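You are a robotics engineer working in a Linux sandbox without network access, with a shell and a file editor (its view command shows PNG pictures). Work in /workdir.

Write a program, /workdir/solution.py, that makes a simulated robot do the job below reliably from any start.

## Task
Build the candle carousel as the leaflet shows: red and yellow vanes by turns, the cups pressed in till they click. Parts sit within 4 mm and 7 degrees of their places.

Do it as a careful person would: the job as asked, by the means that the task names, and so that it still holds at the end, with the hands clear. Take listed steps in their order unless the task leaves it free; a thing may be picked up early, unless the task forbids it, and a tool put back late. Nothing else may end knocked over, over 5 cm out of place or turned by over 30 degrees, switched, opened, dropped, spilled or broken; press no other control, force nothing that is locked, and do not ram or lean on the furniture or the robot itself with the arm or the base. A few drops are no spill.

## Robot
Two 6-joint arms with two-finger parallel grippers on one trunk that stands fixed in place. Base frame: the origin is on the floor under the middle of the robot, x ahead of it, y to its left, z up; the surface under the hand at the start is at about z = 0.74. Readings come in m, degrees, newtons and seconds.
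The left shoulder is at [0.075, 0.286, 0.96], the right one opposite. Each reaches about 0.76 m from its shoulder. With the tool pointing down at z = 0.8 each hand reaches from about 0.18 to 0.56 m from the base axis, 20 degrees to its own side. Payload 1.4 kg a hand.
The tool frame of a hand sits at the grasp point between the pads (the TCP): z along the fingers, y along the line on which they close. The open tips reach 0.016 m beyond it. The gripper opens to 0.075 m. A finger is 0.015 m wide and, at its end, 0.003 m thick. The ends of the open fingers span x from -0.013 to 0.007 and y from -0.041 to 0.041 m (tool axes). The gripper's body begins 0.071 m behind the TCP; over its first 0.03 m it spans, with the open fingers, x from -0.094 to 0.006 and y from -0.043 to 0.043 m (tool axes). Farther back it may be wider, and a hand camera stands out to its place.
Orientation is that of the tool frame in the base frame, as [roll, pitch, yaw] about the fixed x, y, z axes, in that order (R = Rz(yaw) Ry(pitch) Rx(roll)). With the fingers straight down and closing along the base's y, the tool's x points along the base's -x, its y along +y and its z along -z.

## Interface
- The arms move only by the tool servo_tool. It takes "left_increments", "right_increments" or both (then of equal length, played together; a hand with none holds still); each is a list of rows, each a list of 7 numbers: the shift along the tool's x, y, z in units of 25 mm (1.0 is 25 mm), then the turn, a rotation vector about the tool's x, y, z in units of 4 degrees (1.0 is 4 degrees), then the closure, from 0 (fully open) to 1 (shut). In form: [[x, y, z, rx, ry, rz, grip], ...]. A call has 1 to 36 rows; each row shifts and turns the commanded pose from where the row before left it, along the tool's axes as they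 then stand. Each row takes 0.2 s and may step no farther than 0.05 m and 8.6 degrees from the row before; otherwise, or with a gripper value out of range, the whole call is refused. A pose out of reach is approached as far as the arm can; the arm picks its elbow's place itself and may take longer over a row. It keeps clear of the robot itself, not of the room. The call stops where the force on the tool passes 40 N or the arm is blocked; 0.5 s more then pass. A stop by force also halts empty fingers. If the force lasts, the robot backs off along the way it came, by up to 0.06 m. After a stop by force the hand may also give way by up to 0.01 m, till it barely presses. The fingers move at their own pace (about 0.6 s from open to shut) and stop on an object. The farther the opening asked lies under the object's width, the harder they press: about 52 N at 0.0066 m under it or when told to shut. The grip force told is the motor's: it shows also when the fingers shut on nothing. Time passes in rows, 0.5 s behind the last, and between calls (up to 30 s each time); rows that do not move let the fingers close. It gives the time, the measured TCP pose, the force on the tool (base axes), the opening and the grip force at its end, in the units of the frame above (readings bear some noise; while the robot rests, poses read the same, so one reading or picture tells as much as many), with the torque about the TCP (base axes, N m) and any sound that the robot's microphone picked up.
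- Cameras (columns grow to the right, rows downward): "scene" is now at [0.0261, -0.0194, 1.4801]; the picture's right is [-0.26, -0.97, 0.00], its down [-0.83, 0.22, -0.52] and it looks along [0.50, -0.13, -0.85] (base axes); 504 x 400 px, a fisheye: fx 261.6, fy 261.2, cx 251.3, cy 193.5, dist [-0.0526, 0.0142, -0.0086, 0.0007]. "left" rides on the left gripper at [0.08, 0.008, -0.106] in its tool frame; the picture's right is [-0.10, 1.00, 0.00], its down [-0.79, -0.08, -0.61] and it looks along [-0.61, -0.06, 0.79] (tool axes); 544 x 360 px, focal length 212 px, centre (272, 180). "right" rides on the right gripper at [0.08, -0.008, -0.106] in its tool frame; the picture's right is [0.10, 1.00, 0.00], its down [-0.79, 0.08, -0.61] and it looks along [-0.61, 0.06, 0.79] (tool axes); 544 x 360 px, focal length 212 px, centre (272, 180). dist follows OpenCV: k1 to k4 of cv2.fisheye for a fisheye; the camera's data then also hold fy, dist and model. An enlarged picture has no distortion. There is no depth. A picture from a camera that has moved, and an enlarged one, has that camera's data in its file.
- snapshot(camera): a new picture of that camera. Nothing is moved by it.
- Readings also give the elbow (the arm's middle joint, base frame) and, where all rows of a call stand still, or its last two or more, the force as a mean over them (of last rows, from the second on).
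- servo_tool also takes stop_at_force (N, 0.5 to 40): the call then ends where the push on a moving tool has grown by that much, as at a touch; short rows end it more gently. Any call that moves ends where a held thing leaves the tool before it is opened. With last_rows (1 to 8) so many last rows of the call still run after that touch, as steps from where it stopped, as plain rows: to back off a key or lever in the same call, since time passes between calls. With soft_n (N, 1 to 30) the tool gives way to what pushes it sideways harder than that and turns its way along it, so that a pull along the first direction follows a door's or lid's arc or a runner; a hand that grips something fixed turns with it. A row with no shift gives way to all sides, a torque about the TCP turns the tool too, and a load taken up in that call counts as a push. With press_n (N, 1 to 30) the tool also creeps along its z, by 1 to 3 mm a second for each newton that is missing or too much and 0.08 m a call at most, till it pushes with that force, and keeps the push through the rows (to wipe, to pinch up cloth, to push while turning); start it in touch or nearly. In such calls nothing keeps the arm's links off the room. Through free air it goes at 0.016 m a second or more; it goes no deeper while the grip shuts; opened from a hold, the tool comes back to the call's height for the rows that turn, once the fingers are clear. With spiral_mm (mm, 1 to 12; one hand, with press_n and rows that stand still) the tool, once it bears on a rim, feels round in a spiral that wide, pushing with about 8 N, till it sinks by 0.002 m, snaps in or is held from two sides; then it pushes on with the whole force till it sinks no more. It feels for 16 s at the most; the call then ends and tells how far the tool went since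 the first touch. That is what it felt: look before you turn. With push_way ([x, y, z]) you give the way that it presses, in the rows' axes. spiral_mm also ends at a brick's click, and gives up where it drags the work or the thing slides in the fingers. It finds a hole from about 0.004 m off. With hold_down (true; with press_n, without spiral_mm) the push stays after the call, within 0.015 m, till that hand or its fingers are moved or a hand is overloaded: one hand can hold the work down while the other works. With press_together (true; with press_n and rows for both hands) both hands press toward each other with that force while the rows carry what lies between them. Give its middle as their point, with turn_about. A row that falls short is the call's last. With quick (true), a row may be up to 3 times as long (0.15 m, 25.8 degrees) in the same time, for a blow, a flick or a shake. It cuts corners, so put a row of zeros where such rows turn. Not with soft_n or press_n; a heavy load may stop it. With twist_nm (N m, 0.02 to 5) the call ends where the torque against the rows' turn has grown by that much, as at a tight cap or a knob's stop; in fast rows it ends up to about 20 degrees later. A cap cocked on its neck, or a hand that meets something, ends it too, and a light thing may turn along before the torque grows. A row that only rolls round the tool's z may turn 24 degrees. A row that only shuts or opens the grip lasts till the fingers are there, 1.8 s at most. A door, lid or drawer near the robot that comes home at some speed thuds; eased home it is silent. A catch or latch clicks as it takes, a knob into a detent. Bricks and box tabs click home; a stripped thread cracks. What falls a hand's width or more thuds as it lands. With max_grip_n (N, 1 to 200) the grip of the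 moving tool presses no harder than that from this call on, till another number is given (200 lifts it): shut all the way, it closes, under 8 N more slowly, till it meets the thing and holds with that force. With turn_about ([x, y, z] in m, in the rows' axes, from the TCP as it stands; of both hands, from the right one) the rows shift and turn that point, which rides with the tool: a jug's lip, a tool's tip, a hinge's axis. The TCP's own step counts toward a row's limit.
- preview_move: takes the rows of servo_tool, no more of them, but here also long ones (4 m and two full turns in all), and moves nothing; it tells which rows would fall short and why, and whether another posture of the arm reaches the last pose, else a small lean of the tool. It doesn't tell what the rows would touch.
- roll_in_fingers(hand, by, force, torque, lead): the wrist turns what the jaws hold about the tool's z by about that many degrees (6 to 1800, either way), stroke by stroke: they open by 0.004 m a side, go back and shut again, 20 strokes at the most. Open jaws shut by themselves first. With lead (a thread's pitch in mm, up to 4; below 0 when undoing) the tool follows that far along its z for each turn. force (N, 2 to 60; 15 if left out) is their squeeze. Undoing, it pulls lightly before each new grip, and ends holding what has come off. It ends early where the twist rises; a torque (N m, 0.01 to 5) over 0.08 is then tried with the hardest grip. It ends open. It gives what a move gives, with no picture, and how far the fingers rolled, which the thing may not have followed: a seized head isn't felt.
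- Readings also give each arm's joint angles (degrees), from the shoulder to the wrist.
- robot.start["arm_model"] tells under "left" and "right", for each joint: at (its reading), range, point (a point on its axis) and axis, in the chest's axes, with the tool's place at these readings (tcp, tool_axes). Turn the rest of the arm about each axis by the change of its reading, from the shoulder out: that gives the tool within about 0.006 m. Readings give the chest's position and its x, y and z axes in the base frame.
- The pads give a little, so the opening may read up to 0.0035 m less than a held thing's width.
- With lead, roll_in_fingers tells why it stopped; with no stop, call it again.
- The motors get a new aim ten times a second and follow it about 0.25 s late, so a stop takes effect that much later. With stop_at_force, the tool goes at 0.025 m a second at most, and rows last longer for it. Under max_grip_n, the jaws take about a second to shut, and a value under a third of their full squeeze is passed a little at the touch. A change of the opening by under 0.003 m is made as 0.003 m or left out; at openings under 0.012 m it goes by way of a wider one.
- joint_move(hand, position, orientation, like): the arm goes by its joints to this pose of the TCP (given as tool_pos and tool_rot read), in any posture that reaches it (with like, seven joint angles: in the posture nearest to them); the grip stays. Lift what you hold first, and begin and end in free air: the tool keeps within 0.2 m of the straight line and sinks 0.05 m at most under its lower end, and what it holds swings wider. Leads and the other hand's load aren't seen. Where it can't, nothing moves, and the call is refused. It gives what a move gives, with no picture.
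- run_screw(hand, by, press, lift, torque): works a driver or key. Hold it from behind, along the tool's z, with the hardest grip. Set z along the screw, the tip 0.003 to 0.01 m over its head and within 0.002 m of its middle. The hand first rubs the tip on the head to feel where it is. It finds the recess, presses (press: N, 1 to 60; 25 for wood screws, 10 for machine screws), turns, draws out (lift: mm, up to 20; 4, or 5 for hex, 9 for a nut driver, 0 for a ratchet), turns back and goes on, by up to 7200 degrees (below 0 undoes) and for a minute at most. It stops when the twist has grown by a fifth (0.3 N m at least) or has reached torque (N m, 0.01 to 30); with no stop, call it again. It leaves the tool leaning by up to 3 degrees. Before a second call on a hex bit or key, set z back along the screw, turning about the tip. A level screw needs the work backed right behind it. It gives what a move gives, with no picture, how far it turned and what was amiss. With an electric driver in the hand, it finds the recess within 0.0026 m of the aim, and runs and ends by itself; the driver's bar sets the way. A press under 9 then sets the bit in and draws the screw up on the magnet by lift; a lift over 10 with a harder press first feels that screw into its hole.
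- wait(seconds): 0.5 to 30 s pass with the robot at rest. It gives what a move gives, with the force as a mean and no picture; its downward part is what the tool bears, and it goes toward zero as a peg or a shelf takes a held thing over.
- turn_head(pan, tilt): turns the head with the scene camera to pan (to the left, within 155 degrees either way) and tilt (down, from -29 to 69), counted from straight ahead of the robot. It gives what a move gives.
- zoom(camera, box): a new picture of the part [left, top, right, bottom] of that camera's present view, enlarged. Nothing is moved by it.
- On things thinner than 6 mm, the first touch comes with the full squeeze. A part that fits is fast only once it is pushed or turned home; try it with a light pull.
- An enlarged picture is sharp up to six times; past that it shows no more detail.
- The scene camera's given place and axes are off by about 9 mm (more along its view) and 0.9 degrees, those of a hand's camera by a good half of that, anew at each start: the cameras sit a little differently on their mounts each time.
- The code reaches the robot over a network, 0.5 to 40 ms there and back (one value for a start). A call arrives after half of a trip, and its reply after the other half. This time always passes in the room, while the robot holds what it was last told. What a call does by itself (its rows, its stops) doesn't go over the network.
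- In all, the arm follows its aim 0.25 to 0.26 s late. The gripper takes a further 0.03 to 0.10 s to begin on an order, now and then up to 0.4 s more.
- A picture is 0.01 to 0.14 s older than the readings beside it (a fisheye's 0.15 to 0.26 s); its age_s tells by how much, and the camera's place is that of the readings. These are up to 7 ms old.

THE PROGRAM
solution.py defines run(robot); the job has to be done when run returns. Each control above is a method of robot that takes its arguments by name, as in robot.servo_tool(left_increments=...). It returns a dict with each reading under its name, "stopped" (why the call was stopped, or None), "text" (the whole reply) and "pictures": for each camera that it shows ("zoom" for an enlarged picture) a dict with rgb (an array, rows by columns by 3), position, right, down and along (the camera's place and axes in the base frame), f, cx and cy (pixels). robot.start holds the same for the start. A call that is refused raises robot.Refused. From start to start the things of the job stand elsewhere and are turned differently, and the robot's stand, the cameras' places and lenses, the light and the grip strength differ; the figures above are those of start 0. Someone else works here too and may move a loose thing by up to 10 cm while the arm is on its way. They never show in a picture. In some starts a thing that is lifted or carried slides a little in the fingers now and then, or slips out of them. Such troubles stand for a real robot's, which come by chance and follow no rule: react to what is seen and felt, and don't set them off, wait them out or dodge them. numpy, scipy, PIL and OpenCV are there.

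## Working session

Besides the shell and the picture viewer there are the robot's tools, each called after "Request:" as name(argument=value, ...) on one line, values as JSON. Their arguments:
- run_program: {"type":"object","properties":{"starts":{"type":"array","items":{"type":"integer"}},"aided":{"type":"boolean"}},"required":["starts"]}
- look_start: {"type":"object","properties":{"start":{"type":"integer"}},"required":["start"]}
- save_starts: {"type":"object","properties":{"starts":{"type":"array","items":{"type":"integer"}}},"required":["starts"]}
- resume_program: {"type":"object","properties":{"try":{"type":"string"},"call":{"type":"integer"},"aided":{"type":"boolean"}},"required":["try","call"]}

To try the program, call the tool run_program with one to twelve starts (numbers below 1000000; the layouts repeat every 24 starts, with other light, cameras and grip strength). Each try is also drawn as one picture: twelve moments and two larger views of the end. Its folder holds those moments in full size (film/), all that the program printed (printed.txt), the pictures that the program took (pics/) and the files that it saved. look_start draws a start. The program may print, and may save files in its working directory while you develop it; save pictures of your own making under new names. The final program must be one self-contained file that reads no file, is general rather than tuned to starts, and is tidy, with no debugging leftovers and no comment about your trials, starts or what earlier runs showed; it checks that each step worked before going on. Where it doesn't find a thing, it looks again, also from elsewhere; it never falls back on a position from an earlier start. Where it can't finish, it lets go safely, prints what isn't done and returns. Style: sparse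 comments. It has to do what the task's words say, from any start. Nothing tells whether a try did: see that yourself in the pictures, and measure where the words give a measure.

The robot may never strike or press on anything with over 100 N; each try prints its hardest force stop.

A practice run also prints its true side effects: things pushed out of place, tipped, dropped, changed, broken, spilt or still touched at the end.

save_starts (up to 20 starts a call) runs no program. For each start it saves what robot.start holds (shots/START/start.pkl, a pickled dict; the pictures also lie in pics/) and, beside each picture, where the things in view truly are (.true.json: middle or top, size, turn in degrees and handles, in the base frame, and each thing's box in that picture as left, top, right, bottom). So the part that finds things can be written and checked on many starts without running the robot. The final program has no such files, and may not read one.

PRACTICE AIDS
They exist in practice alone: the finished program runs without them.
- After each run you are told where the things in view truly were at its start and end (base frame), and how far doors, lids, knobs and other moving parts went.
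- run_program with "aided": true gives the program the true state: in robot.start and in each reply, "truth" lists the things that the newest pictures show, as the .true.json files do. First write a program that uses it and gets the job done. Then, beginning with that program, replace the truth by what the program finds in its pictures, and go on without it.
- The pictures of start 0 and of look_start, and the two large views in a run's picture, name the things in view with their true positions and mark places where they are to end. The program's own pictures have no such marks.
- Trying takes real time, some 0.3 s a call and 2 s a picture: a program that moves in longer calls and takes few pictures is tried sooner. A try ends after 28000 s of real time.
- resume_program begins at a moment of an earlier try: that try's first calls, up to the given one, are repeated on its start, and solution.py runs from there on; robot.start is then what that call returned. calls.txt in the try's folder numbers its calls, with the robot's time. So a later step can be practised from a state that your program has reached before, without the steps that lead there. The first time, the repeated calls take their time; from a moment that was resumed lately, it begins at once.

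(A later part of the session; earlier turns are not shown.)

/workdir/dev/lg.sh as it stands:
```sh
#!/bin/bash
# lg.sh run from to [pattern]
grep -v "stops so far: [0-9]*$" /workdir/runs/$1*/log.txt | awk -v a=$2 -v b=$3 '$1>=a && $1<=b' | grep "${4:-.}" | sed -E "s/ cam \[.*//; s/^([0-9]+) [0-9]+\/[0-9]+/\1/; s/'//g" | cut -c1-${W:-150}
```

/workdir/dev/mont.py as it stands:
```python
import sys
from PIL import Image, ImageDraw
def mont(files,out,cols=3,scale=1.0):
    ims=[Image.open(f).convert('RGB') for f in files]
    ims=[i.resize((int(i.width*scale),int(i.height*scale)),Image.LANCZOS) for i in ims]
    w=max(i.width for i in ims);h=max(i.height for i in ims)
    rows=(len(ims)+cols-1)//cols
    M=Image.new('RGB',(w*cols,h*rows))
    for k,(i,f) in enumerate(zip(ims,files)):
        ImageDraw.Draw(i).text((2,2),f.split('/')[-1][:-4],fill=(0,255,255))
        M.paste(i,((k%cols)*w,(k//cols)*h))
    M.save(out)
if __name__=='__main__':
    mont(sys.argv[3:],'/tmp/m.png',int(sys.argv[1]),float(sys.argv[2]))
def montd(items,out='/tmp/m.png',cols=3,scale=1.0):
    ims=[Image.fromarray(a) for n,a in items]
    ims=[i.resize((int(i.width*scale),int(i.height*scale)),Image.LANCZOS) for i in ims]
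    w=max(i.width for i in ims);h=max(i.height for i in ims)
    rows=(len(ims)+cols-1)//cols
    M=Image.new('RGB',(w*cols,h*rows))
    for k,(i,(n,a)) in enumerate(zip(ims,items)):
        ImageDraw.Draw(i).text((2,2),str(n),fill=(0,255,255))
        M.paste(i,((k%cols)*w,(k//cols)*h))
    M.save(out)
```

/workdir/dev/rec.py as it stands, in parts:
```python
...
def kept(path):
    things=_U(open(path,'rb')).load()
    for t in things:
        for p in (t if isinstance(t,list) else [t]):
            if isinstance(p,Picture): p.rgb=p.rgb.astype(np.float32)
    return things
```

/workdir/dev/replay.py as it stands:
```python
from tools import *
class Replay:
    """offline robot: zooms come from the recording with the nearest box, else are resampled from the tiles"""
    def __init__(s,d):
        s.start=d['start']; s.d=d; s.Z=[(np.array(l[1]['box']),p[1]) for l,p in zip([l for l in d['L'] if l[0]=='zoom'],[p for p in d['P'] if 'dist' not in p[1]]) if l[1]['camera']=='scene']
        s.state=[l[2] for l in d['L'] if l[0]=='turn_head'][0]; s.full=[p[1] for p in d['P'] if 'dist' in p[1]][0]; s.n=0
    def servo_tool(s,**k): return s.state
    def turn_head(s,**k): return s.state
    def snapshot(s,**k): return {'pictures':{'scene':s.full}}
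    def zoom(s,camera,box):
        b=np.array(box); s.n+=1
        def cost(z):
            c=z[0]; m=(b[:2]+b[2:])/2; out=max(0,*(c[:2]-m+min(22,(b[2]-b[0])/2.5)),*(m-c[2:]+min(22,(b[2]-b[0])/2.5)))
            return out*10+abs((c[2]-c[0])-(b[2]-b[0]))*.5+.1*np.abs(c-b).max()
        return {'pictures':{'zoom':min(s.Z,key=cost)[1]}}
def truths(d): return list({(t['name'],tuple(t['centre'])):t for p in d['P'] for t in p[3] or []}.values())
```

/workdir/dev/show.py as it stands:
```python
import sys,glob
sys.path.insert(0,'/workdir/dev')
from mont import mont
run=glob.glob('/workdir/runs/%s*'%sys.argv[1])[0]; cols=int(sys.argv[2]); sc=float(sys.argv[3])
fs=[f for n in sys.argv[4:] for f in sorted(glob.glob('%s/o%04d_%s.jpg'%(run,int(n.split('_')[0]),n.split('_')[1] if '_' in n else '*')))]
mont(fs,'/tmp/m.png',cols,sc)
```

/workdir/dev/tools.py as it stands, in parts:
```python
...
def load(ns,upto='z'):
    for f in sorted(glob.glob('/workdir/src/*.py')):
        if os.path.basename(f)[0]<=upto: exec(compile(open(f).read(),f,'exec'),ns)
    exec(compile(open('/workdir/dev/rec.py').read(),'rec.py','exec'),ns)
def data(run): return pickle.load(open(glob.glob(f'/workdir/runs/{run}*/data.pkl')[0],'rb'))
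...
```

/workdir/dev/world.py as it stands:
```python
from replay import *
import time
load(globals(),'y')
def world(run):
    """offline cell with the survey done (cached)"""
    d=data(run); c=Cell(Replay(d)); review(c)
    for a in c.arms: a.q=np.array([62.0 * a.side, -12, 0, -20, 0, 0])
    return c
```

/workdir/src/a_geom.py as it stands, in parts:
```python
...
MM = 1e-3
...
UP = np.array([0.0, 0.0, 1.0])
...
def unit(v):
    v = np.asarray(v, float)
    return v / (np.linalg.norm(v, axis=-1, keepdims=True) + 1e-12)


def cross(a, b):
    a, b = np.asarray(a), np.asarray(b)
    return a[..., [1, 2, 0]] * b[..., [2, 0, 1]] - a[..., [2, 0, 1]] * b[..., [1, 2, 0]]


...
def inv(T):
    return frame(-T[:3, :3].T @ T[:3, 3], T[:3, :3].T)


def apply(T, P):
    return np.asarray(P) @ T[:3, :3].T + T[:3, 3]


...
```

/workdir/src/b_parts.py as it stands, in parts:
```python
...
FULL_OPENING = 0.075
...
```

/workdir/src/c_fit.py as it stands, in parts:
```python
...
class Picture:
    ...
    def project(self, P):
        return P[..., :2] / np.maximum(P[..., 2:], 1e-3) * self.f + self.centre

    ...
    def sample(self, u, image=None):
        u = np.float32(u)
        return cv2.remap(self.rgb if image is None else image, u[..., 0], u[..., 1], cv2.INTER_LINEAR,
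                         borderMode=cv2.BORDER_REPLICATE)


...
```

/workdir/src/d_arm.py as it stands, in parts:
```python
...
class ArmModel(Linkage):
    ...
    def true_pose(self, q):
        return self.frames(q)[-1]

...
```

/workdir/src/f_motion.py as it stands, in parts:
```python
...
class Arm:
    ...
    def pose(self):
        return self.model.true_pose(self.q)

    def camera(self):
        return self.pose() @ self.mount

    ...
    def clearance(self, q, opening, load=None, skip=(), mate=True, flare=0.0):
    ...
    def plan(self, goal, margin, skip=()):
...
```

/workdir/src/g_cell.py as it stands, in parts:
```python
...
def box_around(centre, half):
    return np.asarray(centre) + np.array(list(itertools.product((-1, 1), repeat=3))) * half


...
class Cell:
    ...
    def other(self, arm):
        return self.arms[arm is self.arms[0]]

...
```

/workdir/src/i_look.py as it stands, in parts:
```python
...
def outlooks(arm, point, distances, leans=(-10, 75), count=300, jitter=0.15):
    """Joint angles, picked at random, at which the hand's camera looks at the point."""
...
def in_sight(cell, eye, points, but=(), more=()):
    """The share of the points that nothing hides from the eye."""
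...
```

View /tmp/m.png

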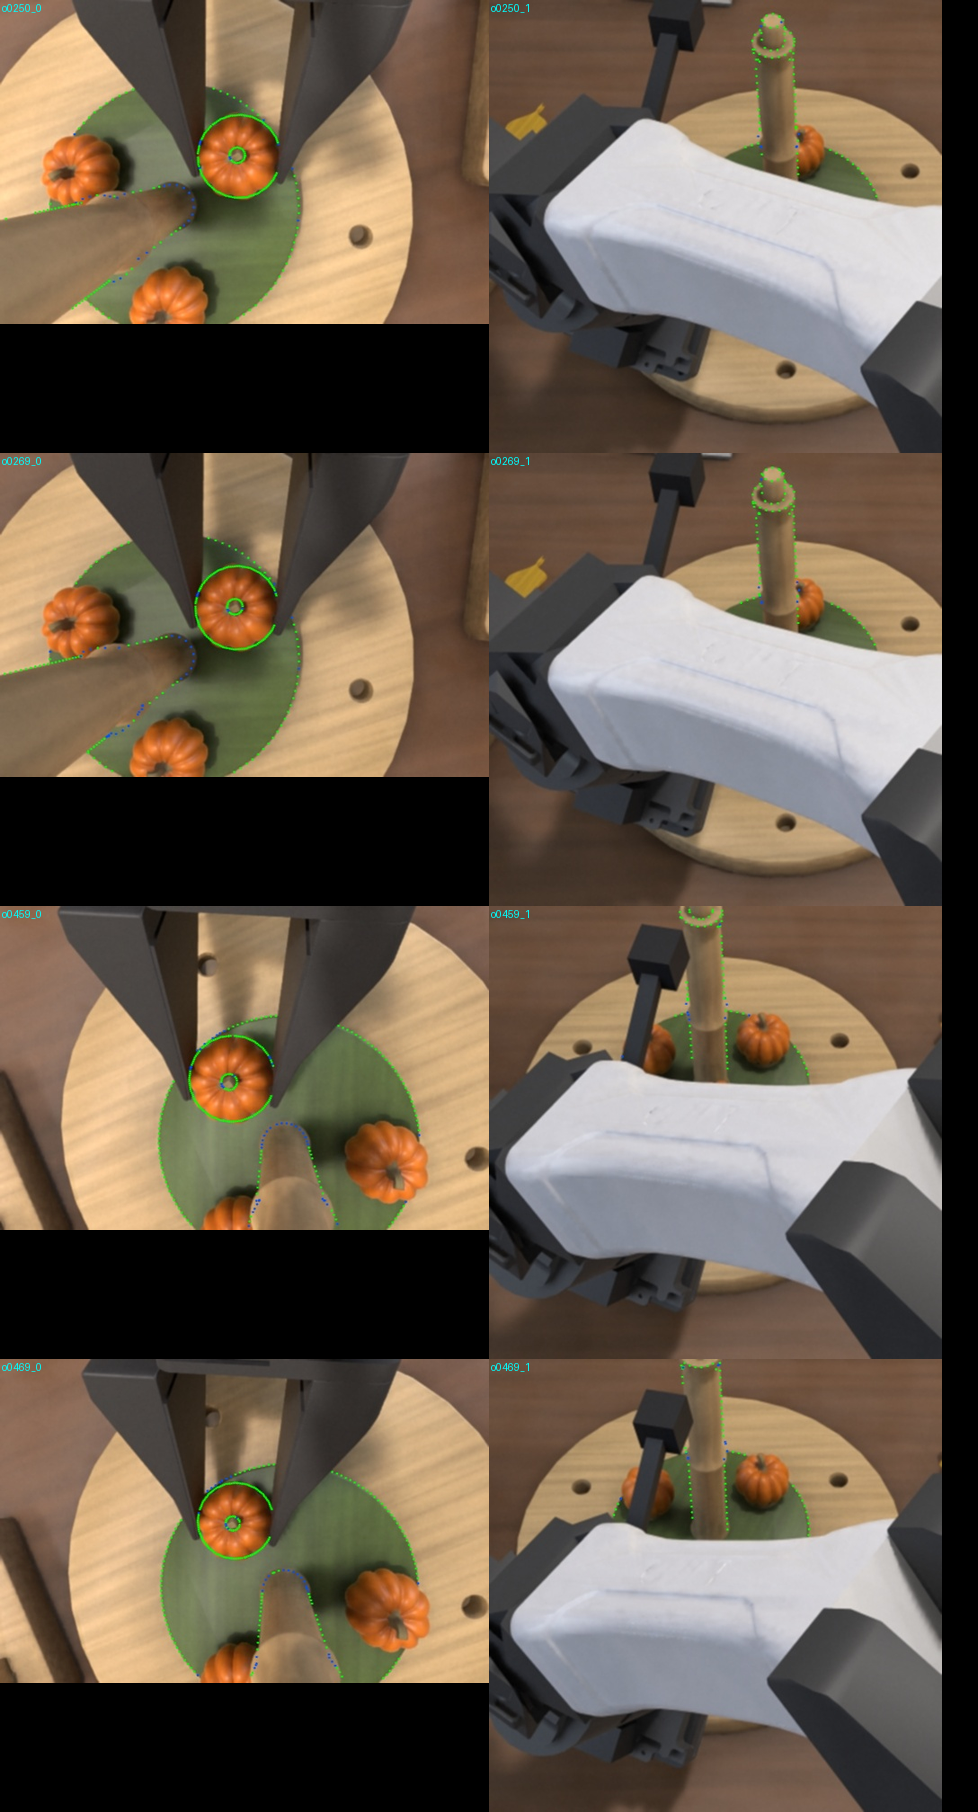

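```bash
cd /workdir; W=150 dev/lg.sh 023_start11 680 803 'observe\|down\|rest\|misfit\|final' | cut -c1-150 | head -42; W=170 dev/lg.sh 023_start11 1209 1245 'observe\|down\|rest\|misfit\|final\|closer'; W=150 dev/lg.sh 023_start11 655 668
```

```text
688 observe [turntable, hub] [0.72 0.75 0.52 0.64] 0 [-1.0 -0.5 -0.0 -0.1 0.2 -0.7] [-0.06 0.20 -0.03 0.18 0.22 -0.18]
688 misfit 0.76 32.36 0.78
692 observe [turntable, hub] [0.69 0.77 0.53 0.66] 0 [0.4 0.2 0.9 -0.0 -0.1 -1.6] [-0.08 -0.02 -0.00 -0.03 0.03 0.09]
692 misfit 1.19 20.33 0.14
697 down 0.74 0.69 0.55 F [-1.1 1.0 -0.3]
700 rest 2.16 1.45 0.94 F [0.8 -1.6 1.1]
702 observe [turntable, hub] [0.66 0.75 0.52 0.70] 0 [2.1 -2.8 -5.5 -0.7 -0.3 2.1] [0.04 0.15 -0.02 0.18 -0.21 0.14]
702 misfit 0.80 6.91 0.74
711 observe [turntable, hub] [0.73 0.76 0.52 0.66] 0 [-2.3 2.2 4.2 0.7 0.4 0.2] [0.08 -0.27 -0.10 -0.19 0.19 -0.13]
711 misfit 1.99 18.55 0.71
716 down 0.71 3.13 0.56 F [0.70 -0.80 0.30]
719 rest 0.52 1.51 0.38 F [-0.7 -1.2 1.4]
721 observe [turntable, hub] [0.69 0.76 0.52 0.72] 0 [2.3 -2.3 -4.0 -0.8 -0.7 -0.1] [0.02 0.06 0.38 -0.04 -0.28 0.13]
721 misfit 0.47 5.93 1.20
727 observe [turntable, hub] [0.70 0.77 0.53 0.66] 0 [-2.2 1.9 4.4 0.8 0.6 0.0] [0.05 -0.10 -0.21 0.03 0.13 -0.15]
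727 misfit 0.99 18.25 0.62
735 down 1.32 1.90 0.43 F [1.2 -0.6 2.8]
736 rest 1.04 0.98 1.04 F [-1.1 1.0 0.8]
738 observe [turntable, hub] [0.68 0.75 0.53 0.71] 0 [1.0 -1.4 -3.5 -0.7 -0.6 -0.2] [-0.07 0.18 0.18 0.04 -0.04 0.21]
738 misfit 0.12 4.65 1.88
744 observe [turntable, hub] [0.71 0.76 0.53 0.66] 0 [-0.8 1.4 3.8 0.6 0.6 -1.1] [-0.08 -0.06 -0.24 0.06 0.18 -0.18]
744 misfit 0.48 18.79 0.60
747 down 1.09 1.39 0.51 F [2.0 -1.3 1.7]
749 rest 0.99 1.67 0.67 F [0.9 -0.5 1.9]
751 observe [turntable, hub] [0.65 0.76 0.56 0.71] 0 [2.7 -2.0 -5.1 -0.8 -0.7 1.3] [-0.02 0.38 0.20 0.37 0.07 0.29]
751 misfit 0.52 7.03 0.72
758 observe [turntable, hub] [0.70 0.76 0.52 0.65] 0 [-2.5 2.0 5.6 0.8 0.7 -0.2] [0.29 -0.36 -0.05 -0.17 0.11 -0.14]
758 misfit 0.57 16.11 0.62
762 down 0.99 1.61 0.81 F [1.1 -1.7 1.2]
763 rest 1.22 0.13 0.51 F [-1.8 0.3 2.3]
765 observe [turntable, hub] [0.64 0.76 0.53 0.71] 0 [1.5 -1.3 -5.7 -0.8 -0.6 -0.5] [-0.36 0.21 0.18 0.11 0.05 0.08]
765 misfit 0.10 6.03 0.68
784 observe [turntable, hub] [0.73 0.74 0.47 0.53] 0 [-0.28 0.79 0.78 0.05 0.06 -0.14] [0.30 0.04 -0.07 0.01 -0.20 -0.20]
784 misfit 2.18 27.98 0.31
790 observe [turntable, hub] [0.73 0.74 0.49 0.56] 0 [0.02 0.05 -0.07 0.01 0.00 -0.21] [-0.05 -0.01 0.28 0.02 -0.11 0.03]
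790 misfit 0.95 22.42 0.42
794 down 0.73 1.52 0.35 F [1.1 -0.8 1.7]
795 rest 1.31 0.57 0.84 F [1.1 -0.7 1.6]
797 observe [turntable, hub] [0.64 0.76 0.47 0.62] 0 [-0.62 -0.62 -0.59 -0.17 -0.19 0.51] [-0.21 -0.05 -0.15 -0.06 0.10 -0.01]
797 misfit 0.32 1.01 1.15
803 observe [turntable, hub] [0.66 0.79 0.49 0.63] 0 [1.5 -1.6 -1.4 -0.7 -0.2 3.2] [0.7 -0.4 1.8 0.3 0.5 -0.0]
803 final 0.74 3.25 1.09 ([0.514, 0.038, 0.965], 0, 25.0, [0.941, 0.989])
1215 observe [hub, yellow vane] [0.65 0.56 0.66 0.65] 0 [-0.5 1.6 -1.0 0.6 0.4 -0.5] [-0.5 0.6 -4.3 0.9 1.1 1.8]
1215 misfit 1.92 22.99 2.48
1219 observe [hub, yellow vane] [0.73 0.64 0.66 0.66] 0 [0.6 0.1 -0.1 0.0 0.1 1.3] [0.25 -0.13 0.18 -0.00 -0.09 0.05]
1219 misfit 0.57 19.57 1.38
1227 down 0.58 -0.35 0.42 F [0.20 0.20 0.40]
1228 rest 1.27 -2.45 0.36 F [0.0 -0.1 2.9]
1230 observe [hub, yellow vane] [0.64 0.68 0.58 0.69] 0 [-0.3 -0.8 -1.8 -0.4 -0.6 -0.7] [0.7 -1.0 1.0 -0.3 -0.8 -0.4]
1230 misfit 0.46 0.68 0.22
1236 observe [hub, yellow vane] [0.64 0.45 0.60 0.65] 0 [0.5 0.5 1.7 0.3 -0.1 -0.4] [1.4 5.2 -0.3 2.0 -1.2 0.4]
1236 final 4.74 -2.12 2.15 ([0.446, 0.065, 0.963], 3, 158.0, [0.939, 0.986])
1245 closer yellow vane 0.32 [-13.2 8.2 3.9 -3.3 -0.8 0.6]
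655 CHECKPOINT 655 
655 ROUTE hub 2.38 loose right 1.62 [-1.2 -6.8 16.8]  right 0.77 0 lean 49.89 50.16
657 closer hub 0.65 [-0.6 55.9 0.6 -0.1 -0.1 9.1]
658 CHECKPOINT 658 
658 ROUTE hub 2.20 loose left 1.51 [-1.0 5.7 17.9]  left 0.69 0 lean 40.21 40.17
661 closer hub 0.11 [-6.2 11.4 25.8 132.1 36.2 22.3]
661 TROUBLE the hub isnt where it was
666 carousel [0.78 0.72 0.66 0.67 0.71 0.75 0.67 0.70 0.81 0.70 0.68] [0.51 0.04] [86.5, 15.2]
668 CHECKPOINT 668 
668 ROUTE hub 2.38 loose left 1.62 [4.2 1.5 18.8]  left 0.76 0 lean 29.98 30.20
```

```bash
cd /workdir; W=130 dev/lg.sh 023_start3 0 9999 'TROUBLE\|gone\|changed\|final\|TEXT\|meet' | grep -v snap; echo; W=130 dev/lg.sh 023_start8 0 9999 'TROUBLE\|gone\|changed\|final\|TEXT\|meet' | grep -v snap | awk '!/no way to bring/ || c++<1'; W=150 dev/lg.sh 023_start8 830 930 | grep -v 'CHECK\|carousel' | head -40
```

```text
110 final 0.20 1.36 0.01 ([0.483, 0.086, 0.862], 0, -152.0, [0.766, 0.957])
162 final 0.39 0.34 0.16 ([0.496, 0.047, 0.793], 0, 148.0, [0.768, 0.818])
214 final 0.84 0.43 0.24 ([0.442, 0.095, 0.793], 0, -79.0, [0.768, 0.818])
262 TROUBLE the pumpkin isnt where it was
335 final 2.56 0.54 0.55 ([0.486, 0.045, 0.793], 0, 26.0, [0.768, 0.818])
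385 final 0.57 -0.01 0.97 ([0.481, 0.182, 0.766], 0, 33.0, [0.748, 0.783])
428 final 0.93 0.13 1.29 ([0.481, 0.182, 0.766], 0, 33.0, [0.748, 0.783])
483 final 2.41 -0.13 0.57 ([0.481, 0.182, 0.766], 0, 33.0, [0.748, 0.783])
534 final 0.31 0.69 0.16 ([0.481, 0.182, 0.808], 0, -124.0, [0.767, 0.849])
585 final 0.69 0.96 0.56 ([0.4, 0.037, 0.808], 0, -127.0, [0.767, 0.849])
633 final 0.65 0.96 1.05 ([0.566, 0.04, 0.808], 0, -12.0, [0.767, 0.849])
686 final 0.13 3.35 0.69 ([0.482, 0.086, 0.965], 0, 152.0, [0.941, 0.989])
686 TROUBLE the hub doesnt sit right
734 final 1.42 2.77 0.92 ([0.482, 0.086, 0.965], 0, 151.0, [0.941, 0.989])
784 final 0.80 1.05 2.64 ([0.545, 0.045, 0.961], 4, -33.0, [0.937, 0.986])
844 final 0.79 1.01 2.12 ([0.556, 0.091, 0.963], 3, 4.0, [0.939, 0.986])
868 TEXT servo_tool heard: thud | stops so far: 1 | stopped in row 2 (left hand): the held thing left the tool; the commanded pose
868 TROUBLE the left arm was stopped on its way (stopped in row 2 (left hand): the held thing left the tool; the commanded pose is
915 final 0.65 1.09 2.64 ([0.442, 0.148, 0.963], 3, 124.0, [0.939, 0.986])
968 final 0.26 1.20 2.22 ([0.524, 0.025, 0.963], 3, -56.0, [0.939, 0.987])
975 ROUTE yellow vane 2.57 loose right 0.90 [-4.4 0.0 31.1] meet left 0.64 0 lean 51.87 67.16
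988 ROUTE yellow vane 1.67 held right 0.00 [-5.1 -0.3 29.8] meet left 0.61 0 lean 51.69 67.16
1030 final 0.22 1.23 1.65 ([0.409, 0.082, 0.963], 3, -177.0, [0.939, 0.986])
1072 TROUBLE the yellow vane isnt in the fingers
1081 ROUTE yellow vane 3.69 loose right 1.36 [-0.4 -0.0 34.1] meet left 1.05 -100 lean 48.26 70.87
1100 ROUTE yellow vane 3.17 loose right 1.37 [-1.5 -0.0 32.5] meet left 0.53 0 lean 58.26 61.59
1114 ROUTE yellow vane 1.71 held right 0.00 [-4.9 -0.0 35.6] meet left 0.53 0 lean 57.90 61.59
1162 final 2.48 0.45 6.56 ([0.476, 0.012, 0.963], 3, -96.0, [0.939, 0.986])
1162 TROUBLE the yellow vane doesnt sit right
1256 final 0.35 1.63 3.14 ([0.434, 0.031, 0.963], 3, -131.0, [0.939, 0.986])

122 final 0.30 1.28 0.05 ([0.487, -0.004, 0.862], 0, 122.0, [0.766, 0.957])
168 final 0.91 0.79 0.80 ([0.453, -0.025, 0.793], 0, 150.0, [0.768, 0.818])
214 final 0.79 0.93 0.49 ([0.485, 0.037, 0.793], 0, -156.0, [0.768, 0.818])
279 final 2.22 0.89 0.89 ([0.519, -0.03, 0.793], 0, 30.0, [0.768, 0.818])
324 final 1.57 -0.17 0.38 ([0.471, 0.383, 0.756], 42, 62.0, [0.726, 0.786])
371 final 4.00 -0.25 0.53 ([0.391, -0.008, 0.766], 0, -96.0, [0.748, 0.783])
418 final 2.25 -0.16 0.19 ([0.391, -0.008, 0.766], 0, -96.0, [0.748, 0.783])
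460 final 0.22 0.96 0.30 ([0.532, 0.08, 0.808], 0, -132.0, [0.767, 0.849])
504 final 0.28 1.23 0.18 ([0.391, -0.008, 0.808], 0, 172.0, [0.767, 0.849])
560 final 0.34 0.92 0.35 ([0.538, -0.086, 0.808], 0, -128.0, [0.767, 0.849])
607 final 0.47 2.38 0.33 ([0.488, -0.004, 0.965], 0, -150.0, [0.941, 0.989])
654 final 0.43 1.05 2.17 ([0.553, -0.04, 0.961], 4, -29.0, [0.937, 0.986])
661 ROUTE red vane 2.79 loose left 1.17 [0.9 0.0 35.4] meet right 0.43 0 lean 38.63 65.88
727 final 0.14 0.87 1.81 ([0.514, -0.073, 0.963], 3, -69.0, [0.939, 0.986])
733 changed yellow vane
735 ROUTE red vane 3.32 loose right 1.96 [-6.3 0.0 27.8] meet left 0.28 0 lean 52.59 62.91
748 ROUTE red vane 1.36 held right 0.00 [-5.3 0.3 29.1] meet left 0.28 0 lean 53.19 62.91
794 final 1.88 0.72 2.88 ([0.415, 0.008, 0.963], 3, 170.0, [0.939, 0.987])
841 final 0.37 1.13 1.99 ([0.56, -0.017, 0.963], 3, -10.0, [0.939, 0.986])
894 final 0.77 1.01 3.40 ([0.442, -0.063, 0.963], 3, -128.0, [0.939, 0.986])
900 changed yellow vane
902 ROUTE yellow vane 4.57 loose right 2.40 [12.8 12.3 22.5] meet left 0.77 0 lean 47.36 75.25
914 TROUBLE the fingers missed the yellow vane
924 ROUTE yellow vane 4.94 loose right 2.78 [12.8 12.3 22.5] meet left 0.77 0 lean 48.59 75.23
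937 TROUBLE the fingers missed the yellow vane
945 ROUTE yellow vane 5.49 loose right 3.33 [12.8 12.3 22.5] meet left 0.77 0 lean 48.66 75.24
962 ROUTE yellow vane 1.95 held right 0.00 [13.5 10.3 22.4] meet left 0.72 0 lean 46.18 89.95
963 TEXT servo_tool heard: thud, thud | stops so far: 1 | stopped in row 11 (right hand): the held thing left the tool; the comman
963 TROUBLE the right arm was stopped on its way (stopped in row 11 (right hand): the held thing left the tool; the commanded pose
971 TROUBLE there is no way to bring the yellow vane to its place
830 enter 0.41 10.31 0.51 F [1.7 -1.5 0.0]
831 enter 0.59 8.82 0.51 F [-0.5 1.4 -0.6]
832 down 1.53 1.99 0.42 F [1.5 -0.6 3.2]
833 bear 3 0.90 0.50 0.60 F [-1.1 1.8 1.2]
833 rest 0.90 0.50 0.60 F [-1.1 1.8 1.2]
835 observe [hub, yellow vane] [0.68 0.64 0.51 0.75] 0 [0.2 0.1 0.2 0.4 1.3 -0.9] [-0.3 0.7 0.0 1.8 -0.2 0.2]
835 misfit 0.52 0.78 1.83
841 observe [hub, yellow vane] [0.74 0.80 0.64 0.74] 0 [-0.1 0.2 1.3 -0.3 -1.1 0.5] [-0.3 0.7 2.9 1.0 0.5 0.4]
841 final 0.37 1.13 1.99 ([0.56, -0.017, 0.963], 3, -10.0, [0.939, 0.986])
848 ROUTE yellow vane 2.77 loose right 1.55 [15.1 0.0 35.4]  right 1.22 0 lean 66.52 40.12
850 closer yellow vane 0.79 [-0.7 -6.1 1.7 -1.2 -0.0 -1.0]
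859 at grasp [0.3 1.1 0.6 0.5 -0.3 0.3]
860 closed yellow vane 4.40 4.80 25.90
864 load 0.70 [-1.7 -0.1 0.7 -0.1 0.7 -0.3] 4.40
865 ROUTE yellow vane 0.76 held right 0.00 [17.2 -0.2 34.7]  right 0.76 0 lean 66.17 40.77
868 over True 2.24 29.28 0.24
872 observe [hub, yellow vane] [0.66 0.59 0.68 0.67] 0 [0.3 -0.4 1.5 0.5 0.9 1.0] [-0.6 -1.2 1.4 0.3 -1.0 -0.4]
872 misfit 3.21 29.12 2.25
873 over True 0.83 20.57 0.24
875 observe [hub, yellow vane] [0.69 0.58 0.67 0.64] 0 [-0.32 0.05 -0.32 0.18 0.68 -0.23] [0.17 0.03 -0.01 0.01 -0.06 -0.05]
875 misfit 1.00 20.79 0.84
881 over False 0.88 14.66 0.55
882 enter 1.00 14.05 0.71 F [-0.10 -0.60 0.20]
883 enter 0.74 11.24 0.92 F [1.2 0.4 -0.9]
884 rubbed 2.93 1.08 1.53 F [0.4 -0.3 1.9]
885 down 0.55 1.22 0.13 F [1.00 0.70 0.20]
886 bear 3 1.33 0.35 0.36 F [-1.9 -0.8 2.2]
886 rest 1.33 0.35 0.36 F [-1.9 -0.8 2.2]
888 observe [hub, yellow vane] [0.55 0.55 0.63 0.65] 0 [-0.4 -1.0 -0.5 0.4 0.3 0.8] [-0.02 -0.02 0.24 0.26 0.17 -0.10]
888 misfit 0.24 1.07 1.08
894 observe [hub, yellow vane] [0.57 0.63 0.65 0.63] 0 [-0.3 0.5 0.9 -1.2 -0.6 0.4] [0.6 0.4 2.1 0.8 -3.2 0.9]
894 final 0.77 1.01 3.40 ([0.442, -0.063, 0.963], 3, -128.0, [0.939, 0.986])
900 changed yellow vane
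902 ROUTE yellow vane 4.57 loose right 2.40 [12.8 12.3 22.5] meet left 0.77 0 lean 47.36 75.25
904 closer yellow vane 0.85 [-1.7 -4.1 0.7 -0.1 -1.3 0.0]
913 at grasp [-2.4 0.3 -3.8 0.0 0.7 0.1]
914 closed yellow vane 0.00 16.70 25.60
914 TROUBLE the fingers missed the yellow vane
924 ROUTE yellow vane 4.94 loose right 2.78 [12.8 12.3 22.5] meet left 0.77 0 lean 48.59 75.23
926 closer yellow vane 0.85 [3.2 0.7 -0.2 0.1 -0.0 1.5]
```

```bash
cd /workdir/dev; cat > t_seq.py <<'E'
import pickle,sys,glob,numpy as np
np.set_printoptions(precision=1,suppress=True,linewidth=200)
L=pickle.load(open(glob.glob('/workdir/runs/%s*/data.pkl'%sys.argv[1])[0],'rb'))['L']; h=sys.argv[2]
for name,kw,st,text,n,tr in L:
    if any(int(a)<=n<=int(b) for a,b in zip(sys.argv[3::2],sys.argv[4::2])):
        r=np.array(kw.get(h+'_increments') or np.zeros((1,7)))
        print(n,name[:5],len(r),r[:,:3].sum(0)*25,np.array(st[h+'_tool_pos'])*1000,np.array(st[h+'_tool_rot']),'F',np.array(st[h+'_contact_force']),'op %.1f'%(st[h+'_opening']*1000))
E
python3 t_seq.py 023_start8 right 904 914 928 937 950 963; W=150 ./lg.sh 023_start8 926 962 'grasp\|closed\|load\|closer'; python3 show.py 023_start8 2 1.0 904 926 948 961; ls ../runs/023_start8/o09[0-6]*
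```

```text
904 zoom 1 [0. 0. 0.] [ 671.2 -185.4  800. ] [-134.6   -5.4  -66.9] F [-1.2 -0.2  1.3] op 25.4
905 servo 5 [ 7.5  6.  13. ] [ 679.1 -189.7  784.6] [-133.6   -6.3  -67.4] F [-0.8 -0.1  1. ] op 25.4
906 servo 4 [-3.2 -8.4 -5.1] [ 679.  -188.   785.5] [-133.9   -6.3  -67.3] F [-1.7  0.1  0.1] op 25.4
907 servo 5 [-1.2 10.3 19.4] [ 687.9 -185.5  774.5] [-134.    -6.3  -67.3] F [-1.7  0.6  1. ] op 25.4
908 servo 4 [-0.9 -3.1 13.4] [ 698.9 -182.3  767.2] [-134.    -6.4  -67.3] F [-2.2 -1.2  0.7] op 25.4
909 servo 5 [-4.5 -2.8 14.4] [ 709.7 -177.4  761.9] [-133.2   -6.   -67.3] F [-4.8 -1.1  2.2] op 25.3
910 servo 4 [ 1.9 -1.4 -0.5] [ 711.  -176.7  762.4] [-132.9   -6.2  -67.5] F [-2.2  0.   1.9] op 25.3
911 servo 3 [-1.2  5.7  0.5] [ 711.4 -176.4  762.9] [-132.6   -6.5  -67.7] F [-0.2 -1.   1.6] op 25.3
912 servo 4 [ 2.3 -0.7 -0.7] [ 711.8 -177.7  762.6] [-132.7   -6.4  -67.6] F [-1.8 -0.6  1.8] op 25.3
913 servo 3 [-1.9  2.8 -0.1] [ 712.3 -178.9  762.9] [-132.7   -6.1  -67.5] F [ 0.6 -0.4  1.3] op 25.2
914 servo 1 [0. 0. 0.] [ 709.3 -177.   759. ] [-133.6   -5.6  -66.9] F [-0.7  0.1  0.5] op 0.0
928 servo 4 [-2.6 -4.4  1.2] [ 684.  -185.8  789.6] [-133.    -5.9  -65.8] F [-2.4  0.3  0.7] op 26.0
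929 servo 4 [-0.7  1.8 -1. ] [ 682.5 -186.6  787.9] [-132.6   -6.   -65.9] F [ 1.  -0.6  0. ] op 26.0
930 servo 4 [ 0.7 -1.9 14.5] [ 693.6 -183.3  780. ] [-132.4   -6.   -65.9] F [-1.6 -0.8  1.9] op 26.0
931 servo 4 [-1.1  0.6 14.4] [ 703.6 -179.4  770.3] [-132.3   -6.   -65.8] F [-2.3 -0.7  0.1] op 26.0
932 servo 5 [-2.3  0.4 14.5] [ 713.8 -175.3  763.3] [-132.2   -6.   -65.7] F [-2.7 -0.6  1.7] op 26.0
933 servo 3 [1.1 3.5 0.8] [ 714.8 -175.4  763.2] [-132.6   -5.9  -65.6] F [-0.4 -0.4  1.4] op 26.0
934 servo 4 [ 0.3  0.6 -1.5] [ 715.1 -176.1  763.2] [-131.9   -6.   -65.7] F [0.5 0.5 0.6] op 25.9
935 servo 4 [-0.2  3.3  1.7] [ 715.1 -175.6  763.2] [-132.7   -5.9  -65.8] F [ 0.1 -0.5  0.9] op 26.0
936 servo 4 [-1.  -2.2 -2.4] [ 715.  -175.8  762.9] [-132.2   -5.9  -65.8] F [ 0.7 -0.7  1.2] op 25.9
937 servo 1 [0. 0. 0.] [ 711.5 -176.7  758.3] [-132.9   -5.8  -66. ] F [0.1 0.1 0.2] op 0.0
950 servo 5 [-3.7  2.1 14.3] [ 693.  -184.2  774.7] [-133.8   -5.6  -63.4] F [-1.3 -0.7 -0.2] op 26.0
951 servo 4 [-0.1 -1.5 13.6] [ 701.4 -180.5  766.6] [-133.8   -5.6  -63.3] F [-2.5 -0.7  0.9] op 26.0
952 servo 4 [ 0.2 -4.5 13.9] [ 717.1 -175.1  763.4] [-133.4   -5.7  -63.2] F [-1.8  0.   1. ] op 26.0
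953 servo 4 [ 1.3 -6.2 -4.9] [ 717.  -175.3  764.2] [-133.2   -5.8  -63.2] F [1.8 0.2 0.9] op 26.0
954 servo 3 [-1.9 10.2  3.4] [ 716.5 -176.3  761.7] [-131.7   -6.2  -63.4] F [-0.6  1.   2.2] op 26.0
955 servo 3 [-0.5  2.3  0.1] [ 712.1 -176.5  756.9] [-133.5   -5.6  -63.6] F [ 0.3 -0.3  0.2] op 26.0
956 servo 3 [-0.3 -0.6  0.6] [ 711.7 -176.2  756.9] [-134.1   -5.6  -63.6] F [-0.6 -0.8  0.4] op 26.0
957 servo 1 [0. 0. 0.] [ 712.5 -175.9  757.6] [-134.3   -5.5  -63.6] F [-0.8 -0.9  0.3] op 16.3
958 servo 5 [  3.2  -8.5 -11.3] [ 708.2 -177.9  758.6] [-135.5   -5.2  -63.6] F [ 1.8  0.7 -0.3] op 16.2
959 servo 5 [  2.4 -15.4  -9.8] [ 708.6 -177.9  770. ] [-135.6   -5.1  -63.6] F [ 1.  -0.5 -1. ] op 16.2
960 servo 6 [ 1.1 -7.2 -8.3] [ 708.6 -177.3  780.5] [-135.7   -5.2  -63.6] F [ 0.1  0.3 -1. ] op 16.2
961 zoom 1 [0. 0. 0.] [ 708.6 -177.3  780.5] [-135.7   -5.2  -63.6] F [ 0.1  0.3 -1. ] op 16.2
962 wait 1 [0. 0. 0.] [ 708.6 -177.3  780.5] [-135.7   -5.2  -63.6] F [ 0.8  0.5 -1. ] op 16.2
963 servo 22 [-376.1 -191.6 -144. ] [ 763.5 -182.9 1065.1] [-94.5  -0.6 -72.5] F [ 1.  -0.6 -0.4] op 0.0
926 closer yellow vane 0.85 [3.2 0.7 -0.2 0.1 -0.0 1.5]
936 at grasp [-2.8 0.3 -4.0 -0.2 1.1 0.0]
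937 closed yellow vane 0.00 16.70 0.20
947 closer yellow vane 0.85 [2.3 -0.4 0.0 0.0 -0.1 2.2]
956 at grasp [1.8 1.3 2.1 0.4 -0.8 0.3]
957 closed yellow vane 16.30 16.70 22.80
961 load 0.63 [0.0 0.0 -2.1 -1.3 -2.1 -0.1] 16.20
../runs/023_start8/o0900_0.jpg
../runs/023_start8/o0904_0.jpg
../runs/023_start8/o0923_0.jpg
../runs/023_start8/o0926_0.jpg
../runs/023_start8/o0944_0.jpg
../runs/023_start8/o0947_0.jpg
../runs/023_start8/o0961_0.jpg
../runs/023_start8/o0969_0.jpg
```

View /tmp/m.png

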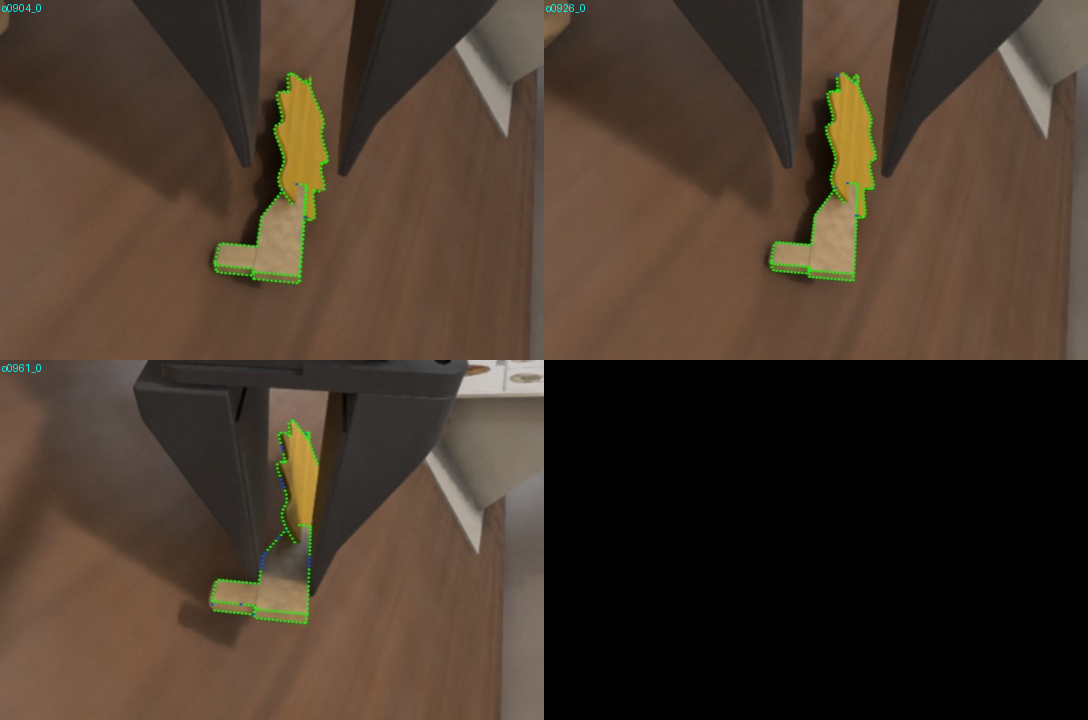

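```bash
cd /workdir; cat src/c_fit.py
```

```text
# ---------------------------------------------------------------- fitting shapes to pictures

class Picture:
    """A picture without distortion; an enlarged one is turned against its camera, whose given pose is `whole`."""

    def __init__(self, data, gains=(1, 1, 1), whole=None):
        self.rgb = cv2.GaussianBlur(np.asarray(data["rgb"], np.float32), (0, 0), 0.8) * np.float32(gains)
        self.f, self.centre = data["f"], np.array([data["cx"], data["cy"]]) - 0.5
        self.size = np.array(self.rgb.shape[1::-1])
        self.told = camera_pose(data)
        self.turned = np.eye(4) if whole is None else frame(R=whole[:3, :3].T @ self.told[:3, :3])

    def project(self, P):
        return P[..., :2] / np.maximum(P[..., 2:], 1e-3) * self.f + self.centre

    def ray(self, u):
        u = (np.asarray(u, float) - self.centre) / self.f
        return unit(np.concatenate([u, np.ones(u.shape[:-1] + (1,))], -1))

    def holds(self, u, margin=3):
        return ((u > margin) & (u < self.size - 1 - margin)).all(-1)

    def sample(self, u, image=None):
        u = np.float32(u)
        return cv2.remap(self.rgb if image is None else image, u[..., 0], u[..., 1], cv2.INTER_LINEAR,
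                         borderMode=cv2.BORDER_REPLICATE)


def lens_of(data):
    return {**data, "rgb": None, "size": np.array(data["rgb"].shape[1::-1], float)}


def camera_pose(data):
    axes = np.array([data["right"], data["down"], data["along"]], float).T
    return frame(data["position"], Rotation.from_matrix(axes).as_matrix())


class Guess:
    """A pose being estimated, with what was known of it before; without that it is fixed."""

    def __init__(self, pose, known=None, favour=0.0, holder=None):
        self.pose, self.prior, self.known = pose.copy(), pose.copy(), known
        self.favour, self.holder = favour, holder
        self.covariance = np.zeros((6, 6))


class Sight:
    """One shape, at `seat` on the body, in one picture; `screens` are the things that may hide it."""

    def __init__(self, picture, camera, shape, body, screens=(), count=220, seat=np.eye(4)):
        self.picture, self.camera, self.shape, self.body = picture, camera, shape, body
        self.screens, self.count, self.seat = screens, count, seat
        self.points = np.zeros((0, 3))
        self.score = self.gain = 0.0

    def lens(self):
        return self.camera.pose @ self.picture.turned

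    def relative(self):
        return inv(self.lens()) @ self.body.pose @ self.seat

    def trace(self):
        """Spreads points over the edges that the camera should see."""
        pic, T = self.picture, self.relative()
        eye = inv(T)[:3, 3]
        ends, outward, solid, edge = [], [], [], []
        for i, s in enumerate(self.shape.drawn):
            keep, out = s.seen_edges(eye)
            ends.append(s.vertices[s.edges[keep]])
            outward.append(out)
            solid.append(np.full(len(keep), i))
            edge.append(keep)
        ends, outward, solid, edge = (np.concatenate(x) for x in (ends, outward, solid, edge))
        seen = apply(T, ends)
        u = pic.project(seen)
        step = u[:, 1] - u[:, 0]
        usable = (seen[..., 2] > 0.02).all(1) & (u.max(1) > 0).all(1) & (u.min(1) < pic.size).all(1)
        length = np.linalg.norm(step, axis=1) * usable
        weight = length * np.array([3.0 if s.paint == "hole" else 1.0 for s in self.shape.drawn])[solid]
        total = np.cumsum(weight)
        self.spacing = max(2.0, total[-1] / self.count)
        at = np.arange(self.spacing / 2, total[-1], self.spacing)
        k = np.searchsorted(total, at)
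        t = (1 - (total[k] - at) / weight[k])[:, None]
        P = ends[k, 0] * (1 - t) + ends[k, 1] * t
        keep = pic.holds(pic.project(apply(T, P)))
        keep[keep] = ~self.shape.blocks(eye, P[keep])
        self.unscreened = int(keep.sum())
        world = apply(self.body.pose @ self.seat, P)
        for screen in self.screens:
            if keep.any():
                back = inv(screen.pose)
                keep[keep] = ~screen.shape.blocks(apply(back, self.camera.pose[:3, 3]), apply(back, world[keep]),
                                                  2 * MM, -0.4 * MM)
        k, self.points, self.along = k[keep], P[keep], t[keep]
        self.solid, self.edge = solid[k], edge[k]
        self.rough = np.array([s.rough for s in self.shape.drawn])[self.solid]
        normal = unit(step[k][:, ::-1] * [1, -1])
        self.pixels = pic.project(apply(T, self.points))
        side = ((pic.project(apply(T, self.points + 1e-4 * outward[k])) - self.pixels) * normal).sum(1)
        self.normal = normal * np.where(side < 0, -1, 1)[:, None]
        self.rim = np.abs(outward[k]).sum(1) > 0

    def strength(self, reach):
        """How much each place along each point's normal looks like that point's edge."""
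        steps = np.arange(-reach - 3, reach + 4)
        line = self.pixels[:, None] + self.normal[:, None] * steps[:, None]
        aside = 1.5 * self.normal[:, None, ::-1] * [1, -1]
        colour = (self.picture.sample(line - aside) + self.picture.sample(line) + self.picture.sample(line + aside)) / 3
        slope = (colour[:, 4:-2] - colour[:, 2:-4]) / 2
        grey = slope.mean(-1)
        size = np.sqrt(grey ** 2 + 2 * ((slope - grey[..., None]) ** 2).sum(-1))
        inner, outer = colour[:, :-6], colour[:, 6:]
        contrast = size / (1.5 + 0.012 * (inner + outer).mean(-1))
        trust = np.ones_like(size)
        for i in np.unique(self.solid):
            m = self.solid == i
            trust[m] = plausible(self.shape.drawn[i].paint, inner[m], outer[m], self.rim[m, None])
        return size, trust * contrast ** 2 / (1 + contrast ** 2)

    def match(self, reach):
        self.trace()
        if not len(self.points):
            return
        size, quality = self.strength(reach)
        a, b, c = size[:, :-2], size[:, 1:-1], size[:, 2:]
        quality = quality[:, 1:-1] * ((b >= a) & (b > c)) * (0.6 + 0.4 * b / (size.max(1, keepdims=True) + 1e-6))
        offset = np.arange(1 - reach, reach) + 0.5 * (a - c) / np.minimum(a - 2 * b + c, -1e-6)
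        best = np.argsort(-quality, axis=1)[:, :4]
        self.quality = np.take_along_axis(quality, best, 1)
        self.offset = np.take_along_axis(offset, best, 1) * (self.quality > 0)

    def pull(self, sigma):
        """Residuals in pixels, their weights, and how they change with a nudge of the body or the camera."""
        X = apply(self.relative(), self.points)
        miss = self.offset - ((self.picture.project(X) - self.pixels) * self.normal).sum(1)[:, None]
        scale = self.picture.f / X[:, 2]
        rough = ((self.rough + 0.1 * MM) * scale)[:, None]
        like = self.quality * np.exp(-0.5 * miss ** 2 / (sigma ** 2 + rough ** 2))
        total = like.sum(1) + 1e-9
        self.support = (self.quality * np.exp(-0.5 * miss ** 2 / (1.4 ** 2 + rough ** 2))).max(1)
        self.score = float(self.support.mean())
        self.gain = (self.score + self.body.favour - 0.35) * len(X) * self.spacing
        grad = np.c_[self.normal, -(self.normal * X[:, :2]).sum(1) / X[:, 2]] * scale[:, None]
        grad = grad @ self.lens()[:3, :3].T
        lever = apply(self.seat, self.points) @ self.body.pose[:3, :3].T
        sight = X @ self.lens()[:3, :3].T
        noise = 0.6 ** 2 + (self.rough * scale) ** 2 + (0.25 * sigma) ** 2
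        weight = total / (total + 0.15) / noise * min(1.0, 50 / len(X), self.spacing / 8)
        return (like * miss).sum(1) / total, weight, np.c_[grad, cross(lever, grad)], -np.c_[grad, cross(sight, grad)]


def adjust(sights, reaches=(12, 6, 4)):
    """Moves the free poses until the shapes' edges lie on the pictures' edges."""
    free = list({id(g): g for s in sights for g in (s.camera, s.body) if g.known is not None}.values())
    slot = {id(g): slice(6 * i, 6 * i + 6) for i, g in enumerate(free)}
    for reach in reaches:
        for s in sights:
            s.match(reach)
            s.score = s.gain = 0.0
        for sigma in np.maximum(1.0, reach * np.array([0.5, 0.35, 0.25, 0.2])):
            H, b = np.zeros((6 * len(free),) * 2), np.zeros(6 * len(free))
            for g in free:
                H[slot[id(g)], slot[id(g)]] += g.known
                b[slot[id(g)]] += g.known @ gap(g.prior, g.pose)
            for s in sights:
                if len(s.points):
                    residual, weight, by_body, by_camera = s.pull(sigma)
                    J = np.zeros((len(residual), len(b)))
                    for g, part in ((s.body, by_body), (s.camera, by_camera)):
                        if g.known is not None:
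                            J[:, slot[id(g)]] += part
                    H += J.T @ (J * weight[:, None])
                    b += J.T @ (residual * weight)
            covariance = np.linalg.inv(H)
            step = covariance @ b
            for g in free:
                g.pose = nudge(g.pose, step[slot[id(g)]])
                g.covariance = covariance[slot[id(g)], slot[id(g)]]


def slide(sight, reach):
    """The shift in pixels that best lays the shape's edges on the picture, by trying all up to `reach`."""
    sight.trace()
    if len(sight.points) < 10:
        return np.zeros(2)
    pic = sight.picture
    shrink = max(1, int(np.ceil(reach / 16)))
    small = cv2.GaussianBlur(pic.rgb, (0, 0), 0.7 * shrink)
    ticks = np.arange(-reach, reach + 1, shrink)
    shifts = np.stack(np.meshgrid(ticks, ticks), -1).reshape(-1, 2)
    m = slice(None, None, max(1, len(sight.points) // 100))
    at = sight.pixels[m, None] + shifts
    out = sight.normal[m, None] * (1 + shrink)
    inner, outer = pic.sample(at - out, small), pic.sample(at + out, small)
    contrast = np.linalg.norm(inner - outer, axis=-1) / (12 + 0.12 * (inner + outer).mean(-1))
    quality = contrast ** 2 / (1 + contrast ** 2)
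    solid, rim = sight.solid[m], sight.rim[m]
    for i in np.unique(solid):
        k = solid == i
        quality[k] *= plausible(sight.shape.drawn[i].paint, inner[k], outer[k], rim[k, None])
    total = np.where(pic.holds(at), quality, 0.2).mean(0) * (1 - 0.05 * (shifts ** 2).sum(1) / reach ** 2)
    return shifts[np.argmax(total)].astype(float)


def snap_to(sight, reach, mover, level=False):
    """Moves the body or the camera by the best shift, across the line of sight or on the level."""
    du = slide(sight, reach)
    if len(sight.points):
        depth = apply(sight.relative(), sight.points)[:, 2].mean()
        d = sight.lens()[:3, :2] @ du * depth / sight.picture.f
        ray = unit(apply(sight.body.pose @ sight.seat, sight.points.mean(0)) - sight.camera.pose[:3, 3])
        if level and ray[2] < -0.45:
            d = d - ray * d[2] / ray[2]
        mover.pose = shift(*(d if mover is sight.body else -d)) @ mover.pose
```

```bash
cd /workdir/dev; cat > t_look.py <<'E'
from world import *
cell,viewers,known,focus,pics=kept('/workdir/runs/023_start7/k0247_observe.pkl')
arm=viewers[0]; idle=cell.other(arm); print(arm.hand,arm.q,idle.q)
mid=arm.load.pose[:3,3]-[0,0,.012]; print(mid)
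pts=box_around(mid,[.005,.005,.005])
for dist,n in (((0.2,0.36),500),((0.2,0.45),2000)):
    q=outlooks(idle,mid,dist,(0,75),n); c=idle.clearance(q,FULL_OPENING); c0=idle.clearance(q,FULL_OPENING,mate=False)
    print(len(q),(c>.028).sum(),(c0>.028).sum())
    ok=q[c>.028]; eyes=(idle.model.true_pose(ok)@idle.mount)[:,:3,3]
    s=np.array([in_sight(cell,e,pts,list(known)) for e in eyes[:60]]); print(s, [idle.plan(x,.022) is not None for x in ok[:6]])
cell,viewers,known,focus,pics=kept('/workdir/runs/023_start7/k1572_observe.pkl')
th=viewers[0].load
for v,p in zip(viewers,pics):
    for z in (5,20,35,50):
        for side in (-7,-4,0,4,7):
            eye=v.camera()[:3,3]; c=apply(th.pose,[0,0,z*MM]); r=unit(cross(UP,c-eye))
            u=p.project(apply(inv(v.camera()@p.turned),c+r*side*MM)); rgb=p.sample(u[None,None])[0,0]; l=np.log(rgb+4)
            print('%3d(%.2f %.2f)'%(rgb.mean(),l[0]-l[1],l[1]-l[2]),end=' ')
        print()
E
python3 t_look.py
```

```text
right [ 52.4  69.8 -48.3 -31.4 -32.3 105.6] [ 62.0 -12.4  -0.3 -19.9   0.4   0.2]
[0.5 0.1 0.8]
366 0 152
[] []
1347 60 712
[1.0 1.0 1.0 1.0 0.4 1.0 1.0 1.0 1.0 1.0 1.0 0.6 1.0 0.4 1.0 1.0 1.0 1.0 0.9 1.0 1.0 1.0 1.0 1.0 1.0 0.9 0.5 1.0 1.0 1.0 0.0 1.0 0.9 1.0 1.0 0.6 1.0 1.0 1.0 1.0 1.0 1.0 1.0 1.0 1.0 1.0 1.0
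 1.0 1.0 1.0 1.0 1.0 1.0 1.0 1.0 1.0 1.0 1.0 1.0 1.0] [True, True, True, True, True, True]
 79(0.19 0.31)  91(0.14 0.21) 114(0.09 0.12) 123(0.04 0.06) 128(0.05 0.06) 
103(0.16 0.24) 103(0.14 0.20) 127(0.08 0.11) 139(0.04 0.06) 137(0.04 0.05) 
108(0.14 0.23) 105(0.12 0.17) 133(0.06 0.09) 140(0.03 0.06) 141(0.03 0.06) 
104(0.15 0.22) 107(0.11 0.15) 129(0.06 0.08) 141(0.02 0.04) 134(0.02 0.04) 
105(0.19 0.28) 106(0.19 0.29)  99(0.18 0.28) 102(0.16 0.22)  63(0.24 0.35) 
118(0.19 0.27) 123(0.18 0.26) 125(0.17 0.24) 117(0.17 0.22)  61(0.34 0.94) 
126(0.17 0.25) 127(0.18 0.25) 130(0.15 0.23) 123(0.14 0.19)  98(0.29 0.43) 
 35(0.19 0.21)  35(0.16 0.22)  49(0.17 0.27) 123(0.14 0.16) 129(0.15 0.10) 
```

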